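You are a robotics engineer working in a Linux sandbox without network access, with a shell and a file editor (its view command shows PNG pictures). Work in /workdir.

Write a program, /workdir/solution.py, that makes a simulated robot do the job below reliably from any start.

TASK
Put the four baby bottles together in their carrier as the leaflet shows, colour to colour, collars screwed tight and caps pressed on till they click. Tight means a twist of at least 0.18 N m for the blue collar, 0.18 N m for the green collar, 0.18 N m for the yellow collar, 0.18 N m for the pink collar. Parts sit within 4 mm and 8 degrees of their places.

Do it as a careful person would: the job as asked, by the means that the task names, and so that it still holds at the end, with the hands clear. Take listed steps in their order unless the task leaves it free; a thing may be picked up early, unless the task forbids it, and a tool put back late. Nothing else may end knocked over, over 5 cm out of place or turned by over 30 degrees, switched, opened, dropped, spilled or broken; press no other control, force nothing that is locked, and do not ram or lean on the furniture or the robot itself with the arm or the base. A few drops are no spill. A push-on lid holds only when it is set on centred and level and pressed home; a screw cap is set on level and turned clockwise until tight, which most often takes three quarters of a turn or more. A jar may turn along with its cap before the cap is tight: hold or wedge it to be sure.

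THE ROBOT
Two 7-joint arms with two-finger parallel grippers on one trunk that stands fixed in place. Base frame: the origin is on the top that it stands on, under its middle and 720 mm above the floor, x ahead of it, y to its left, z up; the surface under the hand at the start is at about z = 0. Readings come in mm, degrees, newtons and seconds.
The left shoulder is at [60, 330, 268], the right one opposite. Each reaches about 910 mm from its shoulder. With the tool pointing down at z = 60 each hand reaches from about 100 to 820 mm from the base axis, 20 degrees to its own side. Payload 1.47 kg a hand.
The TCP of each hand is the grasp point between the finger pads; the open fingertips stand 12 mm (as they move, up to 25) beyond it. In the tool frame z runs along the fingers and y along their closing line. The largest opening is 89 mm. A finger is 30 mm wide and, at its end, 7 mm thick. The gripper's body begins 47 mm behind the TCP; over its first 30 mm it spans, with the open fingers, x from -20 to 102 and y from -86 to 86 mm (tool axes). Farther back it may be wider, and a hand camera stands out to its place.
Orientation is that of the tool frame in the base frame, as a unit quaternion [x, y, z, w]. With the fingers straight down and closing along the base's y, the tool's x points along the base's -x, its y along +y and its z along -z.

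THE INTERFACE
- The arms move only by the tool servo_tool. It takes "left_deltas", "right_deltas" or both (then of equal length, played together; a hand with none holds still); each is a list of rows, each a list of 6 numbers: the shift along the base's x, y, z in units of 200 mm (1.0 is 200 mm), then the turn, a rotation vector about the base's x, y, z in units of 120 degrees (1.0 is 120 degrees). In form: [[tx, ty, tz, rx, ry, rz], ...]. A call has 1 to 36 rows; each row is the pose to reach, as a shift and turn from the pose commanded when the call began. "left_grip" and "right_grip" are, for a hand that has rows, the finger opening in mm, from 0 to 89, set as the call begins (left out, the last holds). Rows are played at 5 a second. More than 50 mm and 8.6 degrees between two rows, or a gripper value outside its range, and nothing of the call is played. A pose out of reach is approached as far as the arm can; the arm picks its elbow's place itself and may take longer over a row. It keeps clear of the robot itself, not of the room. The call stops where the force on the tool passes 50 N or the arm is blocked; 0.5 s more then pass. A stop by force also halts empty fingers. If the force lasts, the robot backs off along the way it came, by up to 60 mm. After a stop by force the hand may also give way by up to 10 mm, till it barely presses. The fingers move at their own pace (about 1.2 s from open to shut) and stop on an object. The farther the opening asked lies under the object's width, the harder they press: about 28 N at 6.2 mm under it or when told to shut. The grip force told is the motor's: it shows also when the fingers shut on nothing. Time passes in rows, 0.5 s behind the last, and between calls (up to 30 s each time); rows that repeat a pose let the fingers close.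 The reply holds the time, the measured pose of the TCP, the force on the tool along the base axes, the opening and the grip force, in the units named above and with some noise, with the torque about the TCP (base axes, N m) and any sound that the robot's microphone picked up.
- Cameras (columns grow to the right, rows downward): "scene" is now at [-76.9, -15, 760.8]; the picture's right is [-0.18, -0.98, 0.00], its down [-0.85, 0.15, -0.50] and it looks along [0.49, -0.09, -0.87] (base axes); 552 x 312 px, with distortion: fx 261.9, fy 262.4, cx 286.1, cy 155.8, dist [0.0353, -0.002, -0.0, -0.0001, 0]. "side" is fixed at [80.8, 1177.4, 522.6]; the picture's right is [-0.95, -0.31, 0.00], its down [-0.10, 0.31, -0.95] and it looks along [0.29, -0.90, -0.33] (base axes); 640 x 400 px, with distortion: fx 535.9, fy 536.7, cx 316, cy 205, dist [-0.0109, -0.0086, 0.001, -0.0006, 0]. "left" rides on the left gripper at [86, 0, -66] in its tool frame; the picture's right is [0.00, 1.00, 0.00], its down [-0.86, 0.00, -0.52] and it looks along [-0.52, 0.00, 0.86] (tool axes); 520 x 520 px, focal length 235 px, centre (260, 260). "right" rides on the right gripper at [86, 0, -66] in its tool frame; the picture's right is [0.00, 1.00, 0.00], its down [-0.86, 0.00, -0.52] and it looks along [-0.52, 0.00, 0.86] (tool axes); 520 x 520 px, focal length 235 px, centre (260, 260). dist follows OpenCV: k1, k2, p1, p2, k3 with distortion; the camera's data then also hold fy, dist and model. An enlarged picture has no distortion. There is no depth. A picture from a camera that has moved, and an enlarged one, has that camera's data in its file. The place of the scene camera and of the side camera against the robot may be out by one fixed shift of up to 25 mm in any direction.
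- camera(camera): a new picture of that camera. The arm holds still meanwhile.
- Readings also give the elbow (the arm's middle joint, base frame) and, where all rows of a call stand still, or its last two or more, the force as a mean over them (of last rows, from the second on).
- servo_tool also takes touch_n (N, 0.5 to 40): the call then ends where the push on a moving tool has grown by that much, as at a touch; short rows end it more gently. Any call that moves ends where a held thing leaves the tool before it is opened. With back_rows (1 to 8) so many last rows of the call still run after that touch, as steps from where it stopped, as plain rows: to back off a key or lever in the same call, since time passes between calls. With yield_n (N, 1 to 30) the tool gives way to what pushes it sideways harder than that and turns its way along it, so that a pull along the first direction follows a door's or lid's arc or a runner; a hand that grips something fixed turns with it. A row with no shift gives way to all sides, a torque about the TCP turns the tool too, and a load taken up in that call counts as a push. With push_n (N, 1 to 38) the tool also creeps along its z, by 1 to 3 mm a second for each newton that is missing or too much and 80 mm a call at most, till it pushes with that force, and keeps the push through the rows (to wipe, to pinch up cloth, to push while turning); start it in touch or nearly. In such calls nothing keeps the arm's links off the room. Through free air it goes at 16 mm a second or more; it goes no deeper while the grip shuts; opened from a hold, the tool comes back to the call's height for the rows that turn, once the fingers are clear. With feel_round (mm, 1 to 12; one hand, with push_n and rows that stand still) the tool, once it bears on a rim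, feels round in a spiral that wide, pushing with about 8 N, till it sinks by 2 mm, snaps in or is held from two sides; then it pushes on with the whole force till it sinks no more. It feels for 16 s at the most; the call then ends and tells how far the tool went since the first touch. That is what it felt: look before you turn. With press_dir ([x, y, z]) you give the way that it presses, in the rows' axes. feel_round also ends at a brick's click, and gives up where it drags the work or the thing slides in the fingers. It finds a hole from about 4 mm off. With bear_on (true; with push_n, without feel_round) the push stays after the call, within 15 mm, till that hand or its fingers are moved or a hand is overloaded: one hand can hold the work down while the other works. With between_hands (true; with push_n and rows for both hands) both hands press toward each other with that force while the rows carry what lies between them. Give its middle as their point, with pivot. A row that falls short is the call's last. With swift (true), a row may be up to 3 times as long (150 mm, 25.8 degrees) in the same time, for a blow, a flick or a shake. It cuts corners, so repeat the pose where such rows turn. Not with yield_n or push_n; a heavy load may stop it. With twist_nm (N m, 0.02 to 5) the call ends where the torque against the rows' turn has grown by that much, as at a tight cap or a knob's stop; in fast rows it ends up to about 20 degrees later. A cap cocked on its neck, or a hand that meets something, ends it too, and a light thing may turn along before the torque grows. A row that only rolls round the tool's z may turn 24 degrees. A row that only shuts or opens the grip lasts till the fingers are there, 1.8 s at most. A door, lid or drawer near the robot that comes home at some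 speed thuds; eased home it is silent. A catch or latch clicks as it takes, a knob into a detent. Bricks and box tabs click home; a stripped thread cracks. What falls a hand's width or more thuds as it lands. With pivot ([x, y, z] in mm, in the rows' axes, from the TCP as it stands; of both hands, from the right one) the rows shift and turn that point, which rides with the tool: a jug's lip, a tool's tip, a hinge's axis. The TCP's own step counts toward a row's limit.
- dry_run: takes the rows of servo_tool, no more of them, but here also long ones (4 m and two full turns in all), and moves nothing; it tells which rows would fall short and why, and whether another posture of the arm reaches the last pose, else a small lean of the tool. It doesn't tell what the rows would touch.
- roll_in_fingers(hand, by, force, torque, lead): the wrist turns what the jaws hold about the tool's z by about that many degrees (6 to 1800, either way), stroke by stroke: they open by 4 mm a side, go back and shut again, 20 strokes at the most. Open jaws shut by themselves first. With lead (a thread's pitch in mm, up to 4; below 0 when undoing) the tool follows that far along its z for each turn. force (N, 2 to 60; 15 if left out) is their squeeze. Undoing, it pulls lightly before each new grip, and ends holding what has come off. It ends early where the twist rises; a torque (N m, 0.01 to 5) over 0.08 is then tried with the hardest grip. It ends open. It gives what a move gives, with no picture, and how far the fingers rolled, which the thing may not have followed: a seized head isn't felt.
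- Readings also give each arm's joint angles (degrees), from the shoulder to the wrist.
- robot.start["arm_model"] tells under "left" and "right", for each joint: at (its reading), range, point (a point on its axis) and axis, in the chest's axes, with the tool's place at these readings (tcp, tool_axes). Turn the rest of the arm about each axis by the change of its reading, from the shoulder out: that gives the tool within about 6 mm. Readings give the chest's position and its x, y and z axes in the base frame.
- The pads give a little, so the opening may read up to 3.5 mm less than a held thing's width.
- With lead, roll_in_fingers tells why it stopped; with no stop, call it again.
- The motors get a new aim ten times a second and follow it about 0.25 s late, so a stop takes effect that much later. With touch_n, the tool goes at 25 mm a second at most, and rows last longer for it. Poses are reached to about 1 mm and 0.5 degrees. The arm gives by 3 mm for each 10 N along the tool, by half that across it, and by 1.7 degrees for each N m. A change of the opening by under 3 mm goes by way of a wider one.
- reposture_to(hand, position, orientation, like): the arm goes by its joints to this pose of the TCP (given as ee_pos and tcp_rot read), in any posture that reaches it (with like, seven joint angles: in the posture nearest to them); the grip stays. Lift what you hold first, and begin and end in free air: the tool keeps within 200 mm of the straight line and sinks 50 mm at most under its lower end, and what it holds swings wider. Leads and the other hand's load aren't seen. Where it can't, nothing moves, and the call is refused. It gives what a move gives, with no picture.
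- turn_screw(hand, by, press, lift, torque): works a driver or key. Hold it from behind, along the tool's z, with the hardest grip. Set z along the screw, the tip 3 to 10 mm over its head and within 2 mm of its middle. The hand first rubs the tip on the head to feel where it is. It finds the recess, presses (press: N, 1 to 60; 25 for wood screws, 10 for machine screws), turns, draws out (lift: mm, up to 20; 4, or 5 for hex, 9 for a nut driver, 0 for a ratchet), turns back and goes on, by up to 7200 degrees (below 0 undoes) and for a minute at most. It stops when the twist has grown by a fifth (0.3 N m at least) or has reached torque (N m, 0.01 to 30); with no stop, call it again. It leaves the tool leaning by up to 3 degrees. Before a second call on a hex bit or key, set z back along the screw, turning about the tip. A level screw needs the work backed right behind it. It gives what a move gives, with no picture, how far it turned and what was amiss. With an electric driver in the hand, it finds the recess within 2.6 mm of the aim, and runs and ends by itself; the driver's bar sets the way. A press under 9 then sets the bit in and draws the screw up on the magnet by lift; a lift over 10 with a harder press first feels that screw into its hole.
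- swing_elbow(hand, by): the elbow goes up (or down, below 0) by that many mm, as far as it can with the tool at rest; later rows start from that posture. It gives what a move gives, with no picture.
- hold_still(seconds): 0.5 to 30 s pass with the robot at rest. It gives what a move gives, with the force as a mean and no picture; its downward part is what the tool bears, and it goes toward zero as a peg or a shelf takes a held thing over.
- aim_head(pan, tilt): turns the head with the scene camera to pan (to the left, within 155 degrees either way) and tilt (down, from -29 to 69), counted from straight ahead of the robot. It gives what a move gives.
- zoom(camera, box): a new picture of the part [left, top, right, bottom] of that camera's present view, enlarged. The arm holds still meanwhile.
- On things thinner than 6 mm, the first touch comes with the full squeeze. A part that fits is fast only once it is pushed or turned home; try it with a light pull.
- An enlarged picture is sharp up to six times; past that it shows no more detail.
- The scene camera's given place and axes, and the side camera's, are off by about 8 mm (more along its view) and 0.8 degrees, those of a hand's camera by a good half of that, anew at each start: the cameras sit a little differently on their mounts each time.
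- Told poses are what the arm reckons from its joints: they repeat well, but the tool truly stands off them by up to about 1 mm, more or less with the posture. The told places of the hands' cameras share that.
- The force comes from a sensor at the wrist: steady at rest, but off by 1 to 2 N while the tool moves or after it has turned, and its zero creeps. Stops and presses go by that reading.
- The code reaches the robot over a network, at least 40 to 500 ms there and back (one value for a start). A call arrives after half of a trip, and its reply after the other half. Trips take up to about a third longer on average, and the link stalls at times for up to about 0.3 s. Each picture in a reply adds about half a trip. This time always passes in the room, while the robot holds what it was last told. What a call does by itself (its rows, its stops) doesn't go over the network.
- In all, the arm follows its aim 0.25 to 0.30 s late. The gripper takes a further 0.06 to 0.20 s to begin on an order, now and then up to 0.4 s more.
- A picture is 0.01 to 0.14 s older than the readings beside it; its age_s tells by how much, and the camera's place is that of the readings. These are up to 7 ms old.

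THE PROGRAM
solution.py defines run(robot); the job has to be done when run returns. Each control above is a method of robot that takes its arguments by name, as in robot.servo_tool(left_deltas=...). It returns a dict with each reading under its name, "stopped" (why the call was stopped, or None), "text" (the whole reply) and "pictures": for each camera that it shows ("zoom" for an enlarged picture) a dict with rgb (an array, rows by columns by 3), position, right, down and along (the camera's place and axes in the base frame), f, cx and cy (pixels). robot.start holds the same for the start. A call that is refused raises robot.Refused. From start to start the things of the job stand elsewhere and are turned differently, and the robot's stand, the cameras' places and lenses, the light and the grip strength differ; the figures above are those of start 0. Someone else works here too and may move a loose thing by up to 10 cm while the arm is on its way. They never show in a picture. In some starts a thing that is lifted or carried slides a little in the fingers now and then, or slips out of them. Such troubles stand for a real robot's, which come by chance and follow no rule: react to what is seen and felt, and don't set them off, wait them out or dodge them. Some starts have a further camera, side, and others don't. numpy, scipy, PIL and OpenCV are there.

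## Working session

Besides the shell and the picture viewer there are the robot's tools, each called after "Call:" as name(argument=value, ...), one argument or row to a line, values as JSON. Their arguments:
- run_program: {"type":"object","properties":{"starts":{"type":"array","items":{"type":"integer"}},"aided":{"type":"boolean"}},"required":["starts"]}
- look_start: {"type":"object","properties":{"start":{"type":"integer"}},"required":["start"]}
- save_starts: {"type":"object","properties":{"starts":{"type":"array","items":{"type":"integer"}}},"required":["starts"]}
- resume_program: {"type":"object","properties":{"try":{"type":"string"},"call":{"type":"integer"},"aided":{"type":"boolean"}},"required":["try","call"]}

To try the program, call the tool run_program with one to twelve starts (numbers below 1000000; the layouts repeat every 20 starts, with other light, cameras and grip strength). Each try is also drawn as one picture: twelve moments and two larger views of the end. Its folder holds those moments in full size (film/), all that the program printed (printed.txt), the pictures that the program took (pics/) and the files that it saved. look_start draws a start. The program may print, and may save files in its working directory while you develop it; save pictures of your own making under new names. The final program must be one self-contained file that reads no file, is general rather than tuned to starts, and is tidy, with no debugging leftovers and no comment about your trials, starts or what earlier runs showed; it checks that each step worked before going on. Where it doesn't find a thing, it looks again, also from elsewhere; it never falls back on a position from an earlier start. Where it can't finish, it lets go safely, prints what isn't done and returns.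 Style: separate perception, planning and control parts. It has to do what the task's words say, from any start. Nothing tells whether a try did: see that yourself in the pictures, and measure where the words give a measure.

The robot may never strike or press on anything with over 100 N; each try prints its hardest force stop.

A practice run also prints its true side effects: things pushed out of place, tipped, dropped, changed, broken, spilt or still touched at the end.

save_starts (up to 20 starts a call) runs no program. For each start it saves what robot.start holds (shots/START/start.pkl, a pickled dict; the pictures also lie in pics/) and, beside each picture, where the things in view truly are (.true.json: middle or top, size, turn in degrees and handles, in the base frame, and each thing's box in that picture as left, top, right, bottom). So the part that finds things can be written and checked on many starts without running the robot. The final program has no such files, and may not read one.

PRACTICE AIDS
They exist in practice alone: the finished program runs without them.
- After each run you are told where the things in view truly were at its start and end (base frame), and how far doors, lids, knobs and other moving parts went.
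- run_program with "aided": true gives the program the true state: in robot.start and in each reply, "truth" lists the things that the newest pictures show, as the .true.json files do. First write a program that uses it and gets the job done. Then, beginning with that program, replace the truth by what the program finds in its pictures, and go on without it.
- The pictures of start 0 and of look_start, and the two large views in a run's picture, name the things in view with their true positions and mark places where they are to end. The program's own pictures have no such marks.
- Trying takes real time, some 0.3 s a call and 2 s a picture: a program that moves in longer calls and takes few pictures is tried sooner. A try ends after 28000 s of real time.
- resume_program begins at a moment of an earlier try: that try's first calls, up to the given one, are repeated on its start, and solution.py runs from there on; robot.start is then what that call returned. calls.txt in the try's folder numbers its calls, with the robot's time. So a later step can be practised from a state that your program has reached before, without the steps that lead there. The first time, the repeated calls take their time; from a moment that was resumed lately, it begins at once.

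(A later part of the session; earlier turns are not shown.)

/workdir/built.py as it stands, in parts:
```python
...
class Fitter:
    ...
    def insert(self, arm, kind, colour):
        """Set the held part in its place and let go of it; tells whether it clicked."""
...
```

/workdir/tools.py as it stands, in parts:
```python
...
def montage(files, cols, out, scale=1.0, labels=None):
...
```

View /workdir/view/a.png

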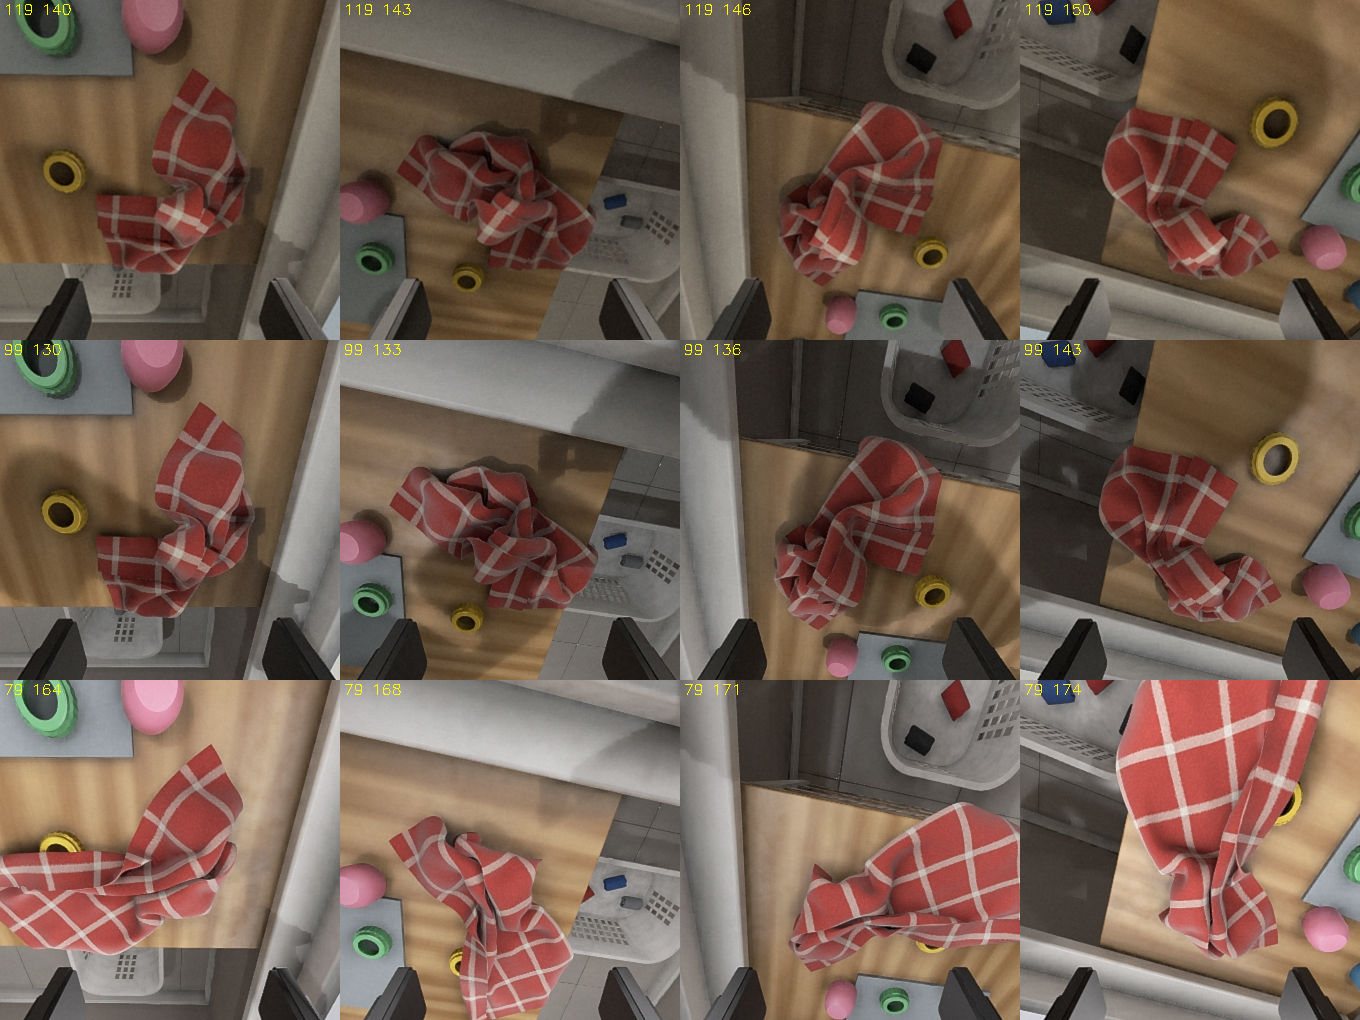

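```bash
cd /workdir && ./lg 019_start39 88 175 170 | grep -v "grip: 88" | head -50; ./lg 031_start119 105 114 150; grep -h "push_n.: 7" runs/030_*/log.txt | sed 's/ q \[[^]]*\]//' | cut -c1-150
```

```text
#90 [124] trace_towel -> 4 views, middle [ 526.8 -649.4 0. ] cells 1678 touching []
#90 [124] _find -> 24 views, gone [] [0.88, 0.82, 0.6, 0.87, 0.83, 0.7, 0.82, 0.9, 0.64, 0.87, 0.68, 0.73, 0.74, 0.66, 0.61]
#90 [124] survey -> carrier [372.3 -69.9 0. ] 90.1 leaflet [534.9 -54.7 0. ] missing [(collar, pink)] [(left, array([-4.9, 0. , 9.7]), array([-0.1, 0. , 0.1])), (right, a
 blue collar [ 485.4 -276.1 15. ] t12.2 ERR [-0.6 -0.1 -0. ] tilt 13
 pink cap [ 508.9 -463.9 26.9] t10.0 ERR [-0.1 0.1 -0.1] tilt 11
#90 [124] fold [ 556. -512. 0.] [-10.4 -48.9 0. ]
#90 [124] fold -> right [ 556. -524. 24.2] [158.6 0. 0. ]
#90 [124] straighten right drift 60
#92 [132] r 4 {} [ 472.8 -645.5 309.6] [21. 0. -0.] F [0.1, -0.1, 0.1] Mz 0.0 w 88.8
#93 [134] r 0 {} reposture_to [ 472.5 -646.2 310.1] [21. -0. -0.] F [0.0, -0.6, -0.3] Mz 0.0 w 88.8
#93 [134] straighten -> True
#95 [140] r 21 {right_grip: 36.0} [ 556.4 -522.8 113.7] [159. 0. 0.] F [0.4, -0.5, 0.0] Mz 0.03 w 35.6
#96 [144] r 13 {touch_n: 5} [ 556.5 -524.9 26.1] [159. -0. -0.] F [-0.3, -0.3, 1.2] Mz 0.0 w 36.0 stopped in row 13: touch
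#97 [147] r 8 {push_n: 7, right_grip: 0.0} [ 557.2 -525.2 25.8] [159. 0. 0.] F [-1.9, 0.6, 7.1] Mz -0.01 w 2.8
#98 [148] r 3 {} [ 555.8 -524.6 61.8] [159. -0. -0.] F [-0.2, -0.1, 0.1] Mz -0.01 w 2.4
#99 [150] r 4 {} [ 545.5 -572.9 114.3] [159. 0. 0.] F [-0.2, 0.1, -0.3] Mz -0.01 w 2.8
#100 [153] r 7 {touch_n: 3} [ 546.2 -572.3 69.7] [158. -0. 0.] F [0.1, -0.2, 0.0] Mz 0.0 w 2.4
#101 [154] r 1 {right_grip: 46.0} [ 546.7 -573.4 72.3] [158. -0. 0.] F [-0.8, -0.2, 4.0] Mz 0.03 w 46.4
#102 [156] r 4 {} [ 545.1 -572.2 151.8] [159. 0. -0.] F [-0.1, -0.1, -0.1] Mz -0.01 w 46.0
#114 [170] trace_towel -> 4 views, middle [ 531.1 -652. 0. ] cells 1723 touching []
#114 [170] _find -> 4 views, gone []
#114 [170] SHIFT [ 4.4 -2.6 0. ]
#114 [170] fold [ 592. -536. 0.] [-24.9 -43.3 0. ]
#114 [170] fold -> right [ 588. -544. 24.2] [127.9 0. 0. ]
#116 [176] r 17 {right_grip: 36.0} [ 588.4 -544.2 114.2] [128. 0. 0.] F [-0.3, -0.3, 0.1] Mz 0.0 w 36.0
#117 [178] r 13 {touch_n: 5} [ 587.1 -545.1 73.1] [128. -0. -0.] F [0.2, 0.2, 0.4] Mz 0.0 w 36.0 stopped in row 7: touch
#118 [182] r 8 {push_n: 7, right_grip: 0.0} [ 590. -543.8 73.8] [128. -0. 0.] F [0.6, 1.4, 7.3] Mz -0.02 w 2.4
#119 [183] r 3 {} [ 587.9 -544.2 109.3] [128. -0. -0.] F [0.4, -0.1, -0.4] Mz 0.0 w 2.4
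#120 [184] r 3 {} [ 562.9 -587.2 114. ] [128. 0. 0.] F [0.5, 0.2, -0.2] Mz 0.0 w 2.4
#121 [187] r 7 {touch_n: 3} [ 563.9 -588. 76.7] [128. 0. 0.] F [0.1, -0.4, 1.3] Mz 0.0 w 2.4 stopped in row 7: touch
#122 [189] r 1 {right_grip: 46.0} [ 563.9 -587.9 75.9] [128. -0. 0.] F [-0.2, -0.7, 0.1] Mz 0.0 w 46.4
#123 [190] r 4 {} [ 562.8 -587.2 155.3] [128. -0. 0.] F [-0.2, -0.5, 0.3] Mz 0.0 w 46.4
#135 [205] trace_towel -> 4 views, middle [ 536.6 -644.6 0. ] cells 1850 touching []
#135 [205] _find -> 4 views, gone []
#135 [205] SHIFT [9.8 4.8 0. ]
#135 [205] fold [ 604. -516. 0.] [-25. -43.3 0. ]
#135 [205] fold -> right [ 596. -524. 24.2] [100.1 0. 0. ]
#137 [211] r 25 {right_grip: 36.0} [ 595.4 -523.1 113.6] [100. -0. 0.] F [-0.7, -0.2, 0.3] Mz -0.01 w 36.0
#138 [215] r 13 {touch_n: 5} [ 596.7 -525.1 45.2] [100. 0. -0.] F [0.2, 0.4, 1.0] Mz 0.0 w 36.0 stopped in row 11: touch
#139 [219] r 8 {push_n: 7, right_grip: 0.0} [ 596.9 -525.1 43.7] [100. 0. 0.] F [-0.4, 0.4, 5.7] Mz -0.01 w 3.2
#140 [220] r 3 {} [ 596.2 -524. 80.5] [100. 0. -0.] F [0.0, -0.3, -0.5] Mz 0.01 w 3.2
#141 [222] r 4 {} [ 570.8 -567.6 114.3] [100. 0. -0.] F [0.2, 0.0, -0.2] Mz 0.01 w 3.2
#142 [224] r 7 {touch_n: 3} [ 570.3 -567.7 68.3] [100. -0. 0.] F [-0.2, 0.0, 0.0] Mz 0.01 w 3.2
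#143 [226] r 1 {right_grip: 46.0} [ 570.9 -567.7 68.9] [100. -0. 0.] F [-0.4, 0.0, 0.1] Mz 0.0 w 46.0
#144 [228] r 4 {} [ 571.2 -567. 154.7] [100. 0. -0.] F [0.1, 0.2, 0.0] Mz -0.01 w 46.0
#156 [242] trace_towel -> 4 views, middle [ 534.9 -655.8 0. ] cells 1734 touching []
#156 [242] _find -> 4 views, gone []
#156 [242] SHIFT [ 8.1 -6.4 0. ]
#158 [248] r 21 {} [ 180. -559.7 349.3] [118. -0. 0.] F [-0.2, 0.1, -0.1] Mz 0.0 w 88.0
#105 [133] trace_towel -> 4 views, middle [ 527. -650.1 0. ] cells 1679 touching []
#105 [133] _find -> 24 views, gone [] [0.81, 0.83, 0.58, 0.89, 0.82, 0.7, 0.87, 0.82, 0.62, 0.88, 0.68, 0.73, 0.69, 0.64, 0.61]
#105 [133] survey -> carrier [373.2 -69.7 -0. ] 89.8 leaflet [536.5 -54. 0. ] missing [(collar, pink)] [(left, array([-0. , -1.8, -5.7]), array([ 0.4,
 blue collar [ 488.3 -274.7 15.6] t8.5 ERR [2.3 1.3 0.6] tilt 13
 pink cap [ 509.8 -464.7 27.5] t9.2 ERR [ 0.8 -0.7 0.5] tilt 11
#105 [133] on_towel [ 556. -512. 0.] 36 [array([ 0., 0., 90.]), array([ -37.3, -177.3, 300. ]), array([ -37.3, -177.3, 50. ])]
#105 [133] on_towel -> right [ 556. -524. 24.2] [143.7 0. 0. ]
#107 [143] r 19 {right_grip: 36.0} [ 555.9 -523.9 113.2] [144. 0. 0.] F [-0.4, -0.6, -0.1] Mz 0.02 w 35.6
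#108 [147] r 13 {touch_n: 4} [ 556.4 -524.3 43.4] [144. 0. 0.] F [0.3, 0.3, 0.0] Mz -0.01 w 35.6 stopped in row 11: touch
#109 [150] r 8 {push_n: 7, right_grip: 0.0} [ 557.8 -524.4 26.1] [144. 0. 0.] F [-0.9, 0.7, 5.8] Mz 0.0 w 0.0
#110 [151] r 3 {} [ 556.8 -524.5 62.7] [144. 0. 0.] F [0.0, 0.1, -0.1] Mz -0.02 w 0.0
#111 [155] r 16 {} [ 518.1 -700.7 133.8] [144. -0. -0.] F [-0.1, 0.0, 0.0] Mz 0.0 w 0.0
#112 [158] r 9 {touch_n: 3} [ 519.1 -701.6 74.9] [144. 0. -0.] F [-0.1, -0.1, 0.2] Mz 0.0 w 0.0
#113 [160] r 1 {right_grip: 46.0} [ 519.2 -701.5 74.8] [144. 0. 0.] F [0.3, 0.0, 0.3] Mz 0.01 w 45.6
#114 [161] r 4 {} [ 518.5 -701.2 174.1] [144. -0. -0.] F [0.0, 0.0, -0.2] Mz 0.0 w 45.6
#105 [151]    r 8 {'push_n': 7, 'right_grip': 0.0}  [ 574.7 -340.    26.7] [179.   0.   0.] F [-1.0, -1.2, 7.5] Mz 0.01 w 2.9 
#134 [177]    r 8 {'push_n': 7, 'right_grip': 0.0}  [ 569.8 -440.8   26.3] [93. -0.  0.] F [-0.1, -0.7, 6.2] Mz -0.01 w 3.6 
#112 [173]    r 8 {'push_n': 7, 'right_grip': 0.0}  [ 577.5 -536.7   27.1] [143.  -0.   0.] F [-1.7, -0.4, 6.7] Mz 0.01 w 2.4 
#134 [193]    r 8 {'push_n': 7, 'right_grip': 0.0}  [ 465.9 -485.2   26.9] [159.   0.   0.] F [-1.2, -0.4, 7.8] Mz -0.01 w 3.0 
#146 [177]    r 8 {'push_n': 7, 'right_grip': 0.0}  [ 478.  -489.6   26.4] [144.  -0.   0.] F [-1.9, -0.4, 7.7] Mz 0.0 w 2.3 
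#146 [186]    r 8 {'push_n': 7, 'right_grip': 0.0}  [ 573.2 -440.2   25.9] [168.  -0.   0.] F [-1.0, 0.3, 6.0] Mz 0.0 w 0.0 
#111 [223]    r 8 {'push_n': 7, 'right_grip': 0.0}  [ 466.3 -533.3   27.2] [154.   0.   1.] F [0.5, -1.0, 7.0] Mz -0.01 w 2.3 
#108 [188]    r 8 {'push_n': 7, 'right_grip': 0.0}  [ 578.3 -488.7   25.3] [163.  -0.   0.] F [-0.9, 0.1, 6.5] Mz -0.01 w 2.4 
```

```bash
cd /workdir && python - <<'E'
import sys,glob,os; sys.path.insert(0,'.')
import tools, numpy as np, cv2
from PIL import Image
ims=[];lab=[]
for n in (126,129,133,136,150,153,157,160,174,177,180,184):
    ims.append(np.array(Image.open(f'runs/019_start39/pics/{n}_right.png').convert('RGB'))[40:340,120:420]); lab.append(f'{n}')
tools.montage(ims,4,'view/a.png',1,lab)
E
```

```text
(no output)
```

View /workdir/view/a.png

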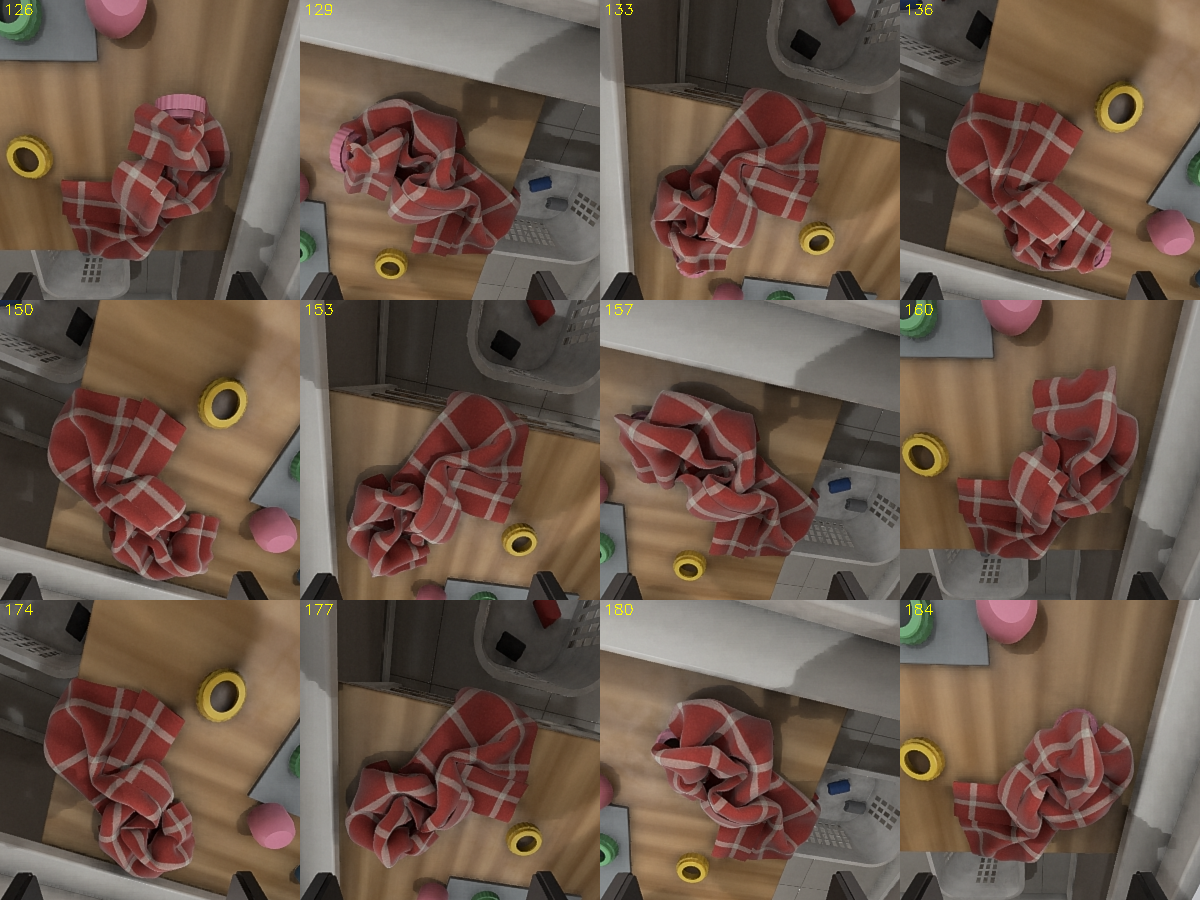

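```bash
cd /workdir && ./lg 031_start73 92 310 170 | grep -v "close \|_find\|grip: 88\|straighten\|reposture" | head -90
```

```text
#96 [121] _calibrate -> right [362.2 12.8 0. ] [0.56, 0.56, 0.35, 0.55]
#108 [138] trace_towel -> 4 views, middle [ 543.2 -563.4 0. ] cells 1412 touching []
#108 [138] survey -> carrier [362.2 12.8 0. ] 89.7 leaflet [551.9 62.9 0. ] missing [] [(left, array([-1.1, 2.3, 9.7]), array([-0.1, -0.3, 0.2])), (right, array([-1.4, -0
 teat [368.5 337. 29.4] t13.2 ERR [ 2.5 1. -0.6] tilt 0
#108 [138] next_transfer -> right green collar [ 535.4 -446.5 11.3] t2.0 ERR [ 0.4 0.5 -1.7] tilt 8 lean 0 cost 2.6 open 63 goal [ 456. -348. 17.5] t0
#110 [156] r 7 {right_grip: 63.0} [ 533. -444.2 91.3] [-60. 0. -2.] F [-2.4, -2.4, 1.6] Mz -0.04 w 62.8
#113 [160] r 2 {} [ 529.1 -438.4 84.6] [-60. 1. -9.] F [-2.4, -2.2, 1.4] Mz 0.01 w 62.8
#114 [163] r 9 {touch_n: 5} [ 534.5 -445.6 28.5] [-60. 1. -9.] F [-0.3, -0.1, 0.3] Mz 0.01 w 62.8
#115 [165] r 1 {right_grip: 0.0} [ 534.2 -444.6 28.4] [-60. 1. -9.] F [-0.3, 0.0, 0.3] Mz 0.02 w 48.8
#116 [167] r 3 {} [ 534.1 -445.6 53.1] [-60. 1. -9.] F [0.1, 0.4, -0.1] Mz 0.0 w 48.8
#118 [171] r 18 {} [ 456.2 -347.9 91.5] [180. 0. 0.] F [-1.8, -1.8, 1.2] Mz -0.07 w 48.8
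#119 [171] examine_held -> True origin [ 0.8 -0.3 25. ] lean -1.4 roll 0.7
#120 [173] r 3 {} [ 455.8 -348. 53.3] [180. 1. -1.] F [-2.2, -2.1, 1.2] Mz -0.06 w 48.8
#121 [176] r 13 {touch_n: 3} [ 455.9 -348.1 38.1] [180. 1. -1.] F [0.2, 0.0, 0.7] Mz 0.0 w 48.8 stopped in row 8: touch
#122 [177] r 1 {right_grip: 63.0} [ 455.9 -348.1 38.1] [180. 1. -1.] F [0.0, 0.3, 0.2] Mz -0.01 w 62.8
#123 [178] r 3 {} [ 457.3 -347.1 103.5] [180. 1. -1.] F [0.1, 0.1, 0.1] Mz -0.01 w 62.8
#135 [194] trace_towel -> 4 views, middle [ 476.3 -497.8 0. ] cells 2212 touching [green collar]
#135 [194] next_transfer -> left green collar [ 456.1 -348.1 17.5] t0.0 ERR [-1.9 -2.1 -5.5] tilt 14 lean 28 cost 13.6 open 63 goal [480. 132. 9.5] t0
#137 [198] r 13 {} [ 180.1 -559.9 349.1] [118. -0. 0.] F [0.7, 0.7, -0.4] Mz 0.02 w 88.0
#139 [206] l 33 {left_grip: 63.0} [ 424.6 -339.5 94.8] [165. -0. 28.] F [-0.4, -0.4, -0.6] Mz 0.05 w 62.8
#141 [206] next_transfer -> left green collar [ 457.6 -345.8 23.6] t13.8 ERR [-0.4 0.2 0.6] tilt 14 lean 20 cost 3.4 open 63 goal [480. 132. 9.5] t0
#143 [213] l 12 {} [ 308.5 -126.9 310.3] [165. 0. 0.] F [-0.9, -0.1, -0.9] Mz 0.02 w 62.8
#146 [220] l 12 {left_grip: 63.0} [ 448.9 -326.9 104.1] [170. 12. 13.] F [0.0, -0.5, -0.7] Mz 0.04 w 62.8
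#149 [224] l 2 {} [ 451.5 -329.8 95.9] [170. 12. 13.] F [-0.6, -0.4, -0.9] Mz 0.06 w 62.8
#150 [227] l 8 {touch_n: 5} [ 461.1 -343.4 44.2] [171. 12. 13.] F [0.3, 0.0, 0.4] Mz -0.01 w 62.8
#151 [229] l 1 {left_grip: 0.0} [ 466. -344.6 56.8] [171. 12. 13.] F [2.3, 2.4, 11.9] Mz -0.01 w 2.8
#151 [229] MISHAP the green collar is not in the fingers, which stand at 3 mm
#152 [232] l 1 {left_grip: 61.2} [ 466.3 -344.6 58.1] [171. 12. 13.] F [0.3, -0.1, 0.1] Mz -0.01 w 61.2
#153 [233] l 3 {} [ 449. -327.5 106. ] [171. 12. 13.] F [0.4, -0.1, -0.1] Mz -0.02 w 61.2
#153 [233] MISHAP the left hand did not get through: out of reach
#153 [233] search [(collar, green)] [ 466. -344.6 56.8]
#155 [241] l 33 {} [179.7 559.6 348.9] [-118. -0. -0.] F [0.0, -0.1, -0.1] Mz -0.01 w 61.2
#161 [248] search -> [] green collar [ 465.1 -358. 19. ] t0.7 ERR [ 0.1 1. -3. ] tilt 11
#163 [251] r 3 {} [ 492.7 -374.7 285.4] [133. -0. -0.] F [0.6, 0.5, -0.2] Mz 0.01 w 88.0
#163 [251] search [] [ 493.5 -374.4 220.1]
#163 [251] search -> [] green collar [ 465.1 -358. 19. ] t0.7 ERR [ 0.1 1. -3. ] tilt 11
#163 [251] next_transfer -> left green collar [ 465.1 -358. 19. ] t0.7 ERR [ 0.1 1. -3. ] tilt 11 lean 28 cost 12.4 open 63 goal [480. 132. 9.5] t0
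#165 [255] r 12 {} [ 180.2 -560.2 349.3] [118. 0. 0.] F [0.9, 0.5, -0.6] Mz 0.01 w 88.0
#167 [263] l 33 {left_grip: 63.0} [ 434.7 -346.3 97.5] [161. 1. 28.] F [0.1, 0.2, -0.2] Mz -0.03 w 63.2
#169 [263] next_transfer -> left green collar [ 464.6 -358.7 24.1] t9.8 ERR [-0.4 0.3 2.1] tilt 11 lean 28 cost 7.2 open 63 goal [480. 132. 9.5] t0
#171 [270] l 16 {left_grip: 63.0} [ 475.2 -322. 98. ] [94. 10. 31.] F [0.7, -0.6, -0.1] Mz -0.06 w 63.2
#174 [274] l 2 {} [ 475.2 -324.6 87.5] [95. 11. 33.] F [0.3, 0.1, -0.1] Mz -0.02 w 63.2
#175 [277] l 8 {touch_n: 5} [ 468.1 -354.3 41.5] [95. 11. 33.] F [0.1, -0.1, 0.9] Mz -0.04 w 63.2
#176 [279] l 1 {left_grip: 0.0} [ 452.5 -359.6 41.9] [95. 12. 32.] F [-17.0, 0.5, 5.8] Mz -0.03 w 51.2
#177 [281] l 3 {} [ 450.5 -359. 61.5] [94. 12. 32.] F [-16.5, 0.3, 0.2] Mz -0.06 w 50.8
#179 [285] r 14 {right_grip: 0.0} [ 420.5 -448.5 91.1] [ 58. 5. -20.] F [2.4, 2.4, -0.8] Mz 0.14 w 0.0
#180 [289] r 10 {touch_n: 5} [ 422.8 -447.7 33.3] [ 58. 5. -20.] F [0.0, -0.4, 2.3] Mz 0.0 w 0.0 stopped in row 9: touch
#181 [291] r 6 {push_n: 12, bear_on: True} [ 423.1 -447.5 32.2] [ 58. 5. -19.] F [-2.1, -1.2, 11.8] Mz 0.01 w 0.0
#183 [298] l 28 {} [493.5 136. 91.3] [150. -1. 29.] F [-0.2, -0.1, -0.1] Mz 0.0 w 51.2
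#183 [298] MISHAP the left hand did not get through: out of reach
#184 [299] r 3 {} [ 422.7 -444.9 84.1] [ 58. 5. -19.] F [0.1, -0.1, -0.3] Mz 0.01 w 0.0
#186 [303] r 14 {} [ 179.5 -559.8 349.2] [118. 0. 0.] F [-1.2, -2.1, 0.2] Mz -0.05 w 0.0
#188 [305] l 2 {} [478.3 133.7 88. ] [150. 0. 28.] F [-0.4, 0.0, 0.1] Mz 0.0 w 51.2
#189 [305] examine_held -> True origin [-13.8 -0.2 25.3] lean 33.1 roll 1.8
#190 [307] l 3 {} [478.7 133.1 48.3] [150. 2. 33.] F [-0.2, -0.1, -0.3] Mz 0.0 w 51.2
#191 [310] l 10 {touch_n: 3} [478. 133.4 35.9] [150. 2. 33.] F [-0.2, -0.2, -0.1] Mz 0.03 w 51.2 stopped in row 7: touch
#192 [311] l 1 {left_grip: 63.0} [478.1 134.1 36. ] [150. 2. 33.] F [0.0, -0.4, -0.3] Mz 0.03 w 62.8
#193 [313] l 3 {} [448.3 153.4 91. ] [151. 2. 33.] F [-0.2, -0.6, 0.1] Mz 0.05 w 62.8
#194 [314] l 1 {left_grip: 74.8} [448.3 153.2 90.8] [150. 2. 33.] F [-0.1, -0.5, -0.1] Mz 0.03 w 74.8
#195 [316] l 3 {} [418.1 172.5 144.7] [150. 2. 33.] F [-0.3, -0.3, -0.3] Mz 0.03 w 74.8
#195 [316] search [] [448.3 153.4 91. ]
#195 [316] search -> [] green collar [479.6 131.7 9.5] t0.0 ERR [ 1.6 -1.3 -58.5] tilt 17
#195 [316] put_back home [ 543.2 -563.4 0. ] now [ 476.3 -497.8 0. ]
#195 [316] on_towel [ 400. -320. 0.] 36 [array([ 0., 0., 90.]), array([ 128.9, -229.4, 300. ]), array([ 128.9, -229.4, 50. ])]
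#195 [316] on_towel -> right [ 408. -324. 24.2] [-164. 0. 0.]
```

```bash
cd /workdir && ./lg 031_start64 92 220 150 | grep "next_tr\|trace\|put_back\|on_towel ->\|push_n\|grip: 0"; ./lg 031_start73 195 320 150 | grep "trace\|put_back\|on_towel\|push_n"; ./lg 031_start62 194 320 150 | grep "next_tr\|trace\|put_back\|on_towel\|push_n";  ./lg 031_start72 88 320 150 | grep "next_tr\|trace\|put_back\|on_towel\|push_n\|grip: 0"; ./pv 031_start73 111 112 140 141 147 168 031_start64 98 99 128 129 031_start72 95 96
```

```text
#125 [165] trace_towel -> 4 views, middle [ 434. -561.4 0. ] cells 1349 touching []
#125 [165] next_transfer -> right yellow cap [ 440.2 -429.5 23.9] t2.1 ERR [-0.8 -0.5 -0.1] tilt 2 lean 0 cost 0.1 open 63 goal [ 456. -348. 23.] t0
#132 [189] r 1 {right_grip: 0.0} [ 441.1 -428.6 34.6] [115. -0. -0.] F [0.3, -0.1, 0.3] Mz 0.0 w 49.2
#152 [216] trace_towel -> 4 views, middle [ 446.2 -511.6 0. ] cells 2083 touching [yellow cap]
#152 [216] next_transfer -> left yellow cap [ 456.3 -347.8 23. ] t0.0 ERR [-0.7 0.2 -1. ] tilt 2 lean 28 cost 1.3 open 63 goal [ 384. -108. 23.] t0
#161 [238] l 1 {left_grip: 0.0} [ 456.3 -346.5 38.8] [165. -0. 28.] F [-0.1, 0.1, 0.0] Mz 0.0 w 50.4
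#164 [245] r 15 {right_grip: 0.0} [ 472.4 -454.8 90.8] [ 89. 11. -16.] F [-0.1, 0.1, -0.3] Mz 0.01 w 0.0
#166 [250] r 6 {push_n: 12, bear_on: True} [ 473.4 -454.9 33.3] [ 89. 11. -16.] F [-0.6, -1.4, 12.5] Mz -0.01 w 0.0
#193 [293] trace_towel -> 4 views, middle [ 445.8 -497.6 0. ] cells 2164 touching []
#193 [293] put_back home [ 434. -561.4 0. ] now [ 445.8 -497.6 0. ]
#193 [293] on_towel -> right [ 448. -296. 24.2] [170. 0. 0.]
#197 [306] r 8 {push_n: 7, right_grip: 0.0} [ 450.3 -296.3 26.9] [170. 0. 0.] F [-1.5, -2.1, 8.6] Mz -0.02 w 3.1
#214 [334] trace_towel -> 4 views, middle [ 447.3 -568.2 0. ] cells 1068 touching []
#214 [334] put_back -> True miss [-13.3 6.9 0. ]
#214 [334] put_back home [ 434. -561.4 0. ] now [ 447.3 -568.2 0. ]
#214 [334] put_back -> True miss [-13.3 6.9 0. ]
#195 [316] put_back home [ 543.2 -563.4 0. ] now [ 476.3 -497.8 0. ]
#195 [316] on_towel [ 400. -320. 0.] 36 [array([ 0., 0., 90.]), array([ 128.9, -229.4, 300. ]), array([ 128.9, -229.4, 50. ])]
#195 [316] on_towel -> right [ 408. -324. 24.2] [-164. 0. 0.]
#201 [332] r 8 {push_n: 7, right_grip: 0.0} [ 408. -324.2 32.2] [-164. 0. 0.] F [-2.2, -0.2, 7.4] Mz 0.01 w 0.0
#218 [359] trace_towel -> 4 views, middle [ 488. -342.2 0. ] cells 3025 touching [blue cap, green cap]
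#218 [359] on_towel [ 392. -120. 0.] 36 [array([ 0., 0., 90.]), array([ 146.3, -424. , 300. ]), array([ 146.3, -424. , 50. ])]
#218 [359] on_towel -> right [ 428. -148. 24.2] [176.3 0. 0. ]
#222 [375] r 8 {push_n: 7, right_grip: 0.0} [ 429.6 -146.9 26.1] [176. 0. 0.] F [-0.1, 0.2, 5.8] Mz 0.0 w 0.0
#239 [404] trace_towel -> 4 views, middle [ 493.7 -356.4 0. ] cells 2783 touching [blue cap]
#239 [404] on_towel [ 412. -152. 0.] 36 [array([ 0., 0., 90.]), array([ 126.5, -392. , 300. ]), array([ 126.5, -392. , 50. ])]
#239 [404] on_towel -> right [ 432. -172. 24.2] [-172. 0. 0.]
#243 [422] r 8 {push_n: 7, right_grip: 0.0} [ 433.7 -170.8 34.8] [-172. -0. -0.] F [0.2, -0.1, 8.3] Mz -0.03 w 3.2
#260 [450] trace_towel -> 4 views, middle [ 558. -545.1 0. ] cells 2069 touching []
#260 [450] on_towel [ 444. -484. 0.] 36 [array([ 0., 0., 90.]), array([111.8, -63.9, 300. ]), array([111.8, -63.9, 50. ])]
#260 [450] on_towel -> right [ 452. -488. 24.2] [158.1 0. 0. ]
#264 [463] r 8 {push_n: 7, right_grip: 0.0} [ 454. -488.8 28.1] [158. 0. 0.] F [-0.6, 0.2, 7.4] Mz 0.01 w 6.4
#284 [504] trace_towel -> 4 views, middle [ 600.9 -564.5 0. ] cells 810 touching []
#284 [504] on_towel [ 600.9 -564.5 0. ] 60 [array([ 0., 0., 90.]), array([-57.7, 1.1, 0. ])]
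#284 [504] on_towel -> right [ 600. -564. 20.8] [126.6 0. 0. ]
#288 [516] r 11 {push_n: 4} [ 543.5 -562.2 28.1] [127. -1. 0.] F [1.1, -0.1, 3.4] Mz -0.01 w 60.4
#305 [571] trace_towel -> 4 views, middle [ 545.8 -566.3 0. ] cells 879 touching []
#305 [571] put_back -> True miss [-2.6 2.9 0. ]
#194 [319] next_transfer -> right green collar [ 448.6 -429.8 9.9] t0.0 ERR [-25.4 -21.8 -0.1] tilt 0 lean 0 cost 23.7 open 63 goal [ 384. -300. 17.5]
#260 [436] put_back home [ 471.6 -591. 0. ] now [ 439.6 -519.5 0. ]
#260 [436] on_towel [ 404. -360. 0.] 36 [array([ 0., 0., 90.]), array([ 59.4, -212.8, 300. ]), array([ 59.4, -212.8, 50. ])]
#260 [436] on_towel -> right [ 412. -376. 24.2] [157.6 0. 0. ]
#266 [456] r 8 {push_n: 7, right_grip: 0.0} [ 413. -376.8 34.5] [157. -0. 1.] F [-0.6, -0.9, 6.7] Mz -0.03 w 2.8
#283 [483] trace_towel -> 4 views, middle [ 512. -594. 0.] cells 1235 touching []
#283 [483] on_towel [ 512. -594. 0.] 60 [array([ 0., 0., 90.]), array([-40.4, 3. , 0. ])]
#283 [483] on_towel -> right [ 512. -596. 20.8] [149.5 0. 0. ]
#287 [496] r 11 {push_n: 4} [ 473.6 -592.2 27.2] [150. 0. 0.] F [1.5, 0.1, 4.0] Mz -0.03 w 60.5
#301 [524] trace_towel -> 4 views, middle [ 469.9 -584.8 0. ] cells 1235 touching []
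#301 [524] put_back -> True miss [ 1.7 -6.2 0. ]
#92 [122] trace_towel -> 4 views, middle [ 470.4 -591.6 0. ] cells 1619 touching []
#92 [122] next_transfer -> right pink collar [ 377.2 -540.6 10.1] t1.3 ERR [-0.8 -1.6 0.1] tilt 0 lean 0 cost 0.0 open 63 goal [ 360. -324. 17.5] t0
#99 [145] r 1 {right_grip: 0.0} [ 378.6 -539.5 26.1] [164. -0. -0.] F [-0.4, 0.2, -0.4] Mz -0.01 w 50.0
#119 [173] trace_towel -> 4 views, middle [ 471.1 -590.8 0. ] cells 1587 touching []
#119 [173] put_back home [ 470.4 -591.6 0. ] now [ 471.1 -590.8 0. ]
#119 [173] put_back -> True miss [-0.7 -0.8 0. ]
#119 [173] put_back home [ 470.4 -591.6 0. ] now [ 471.1 -590.8 0. ]
#119 [173] put_back -> True miss [-0.7 -0.8 0. ]
```

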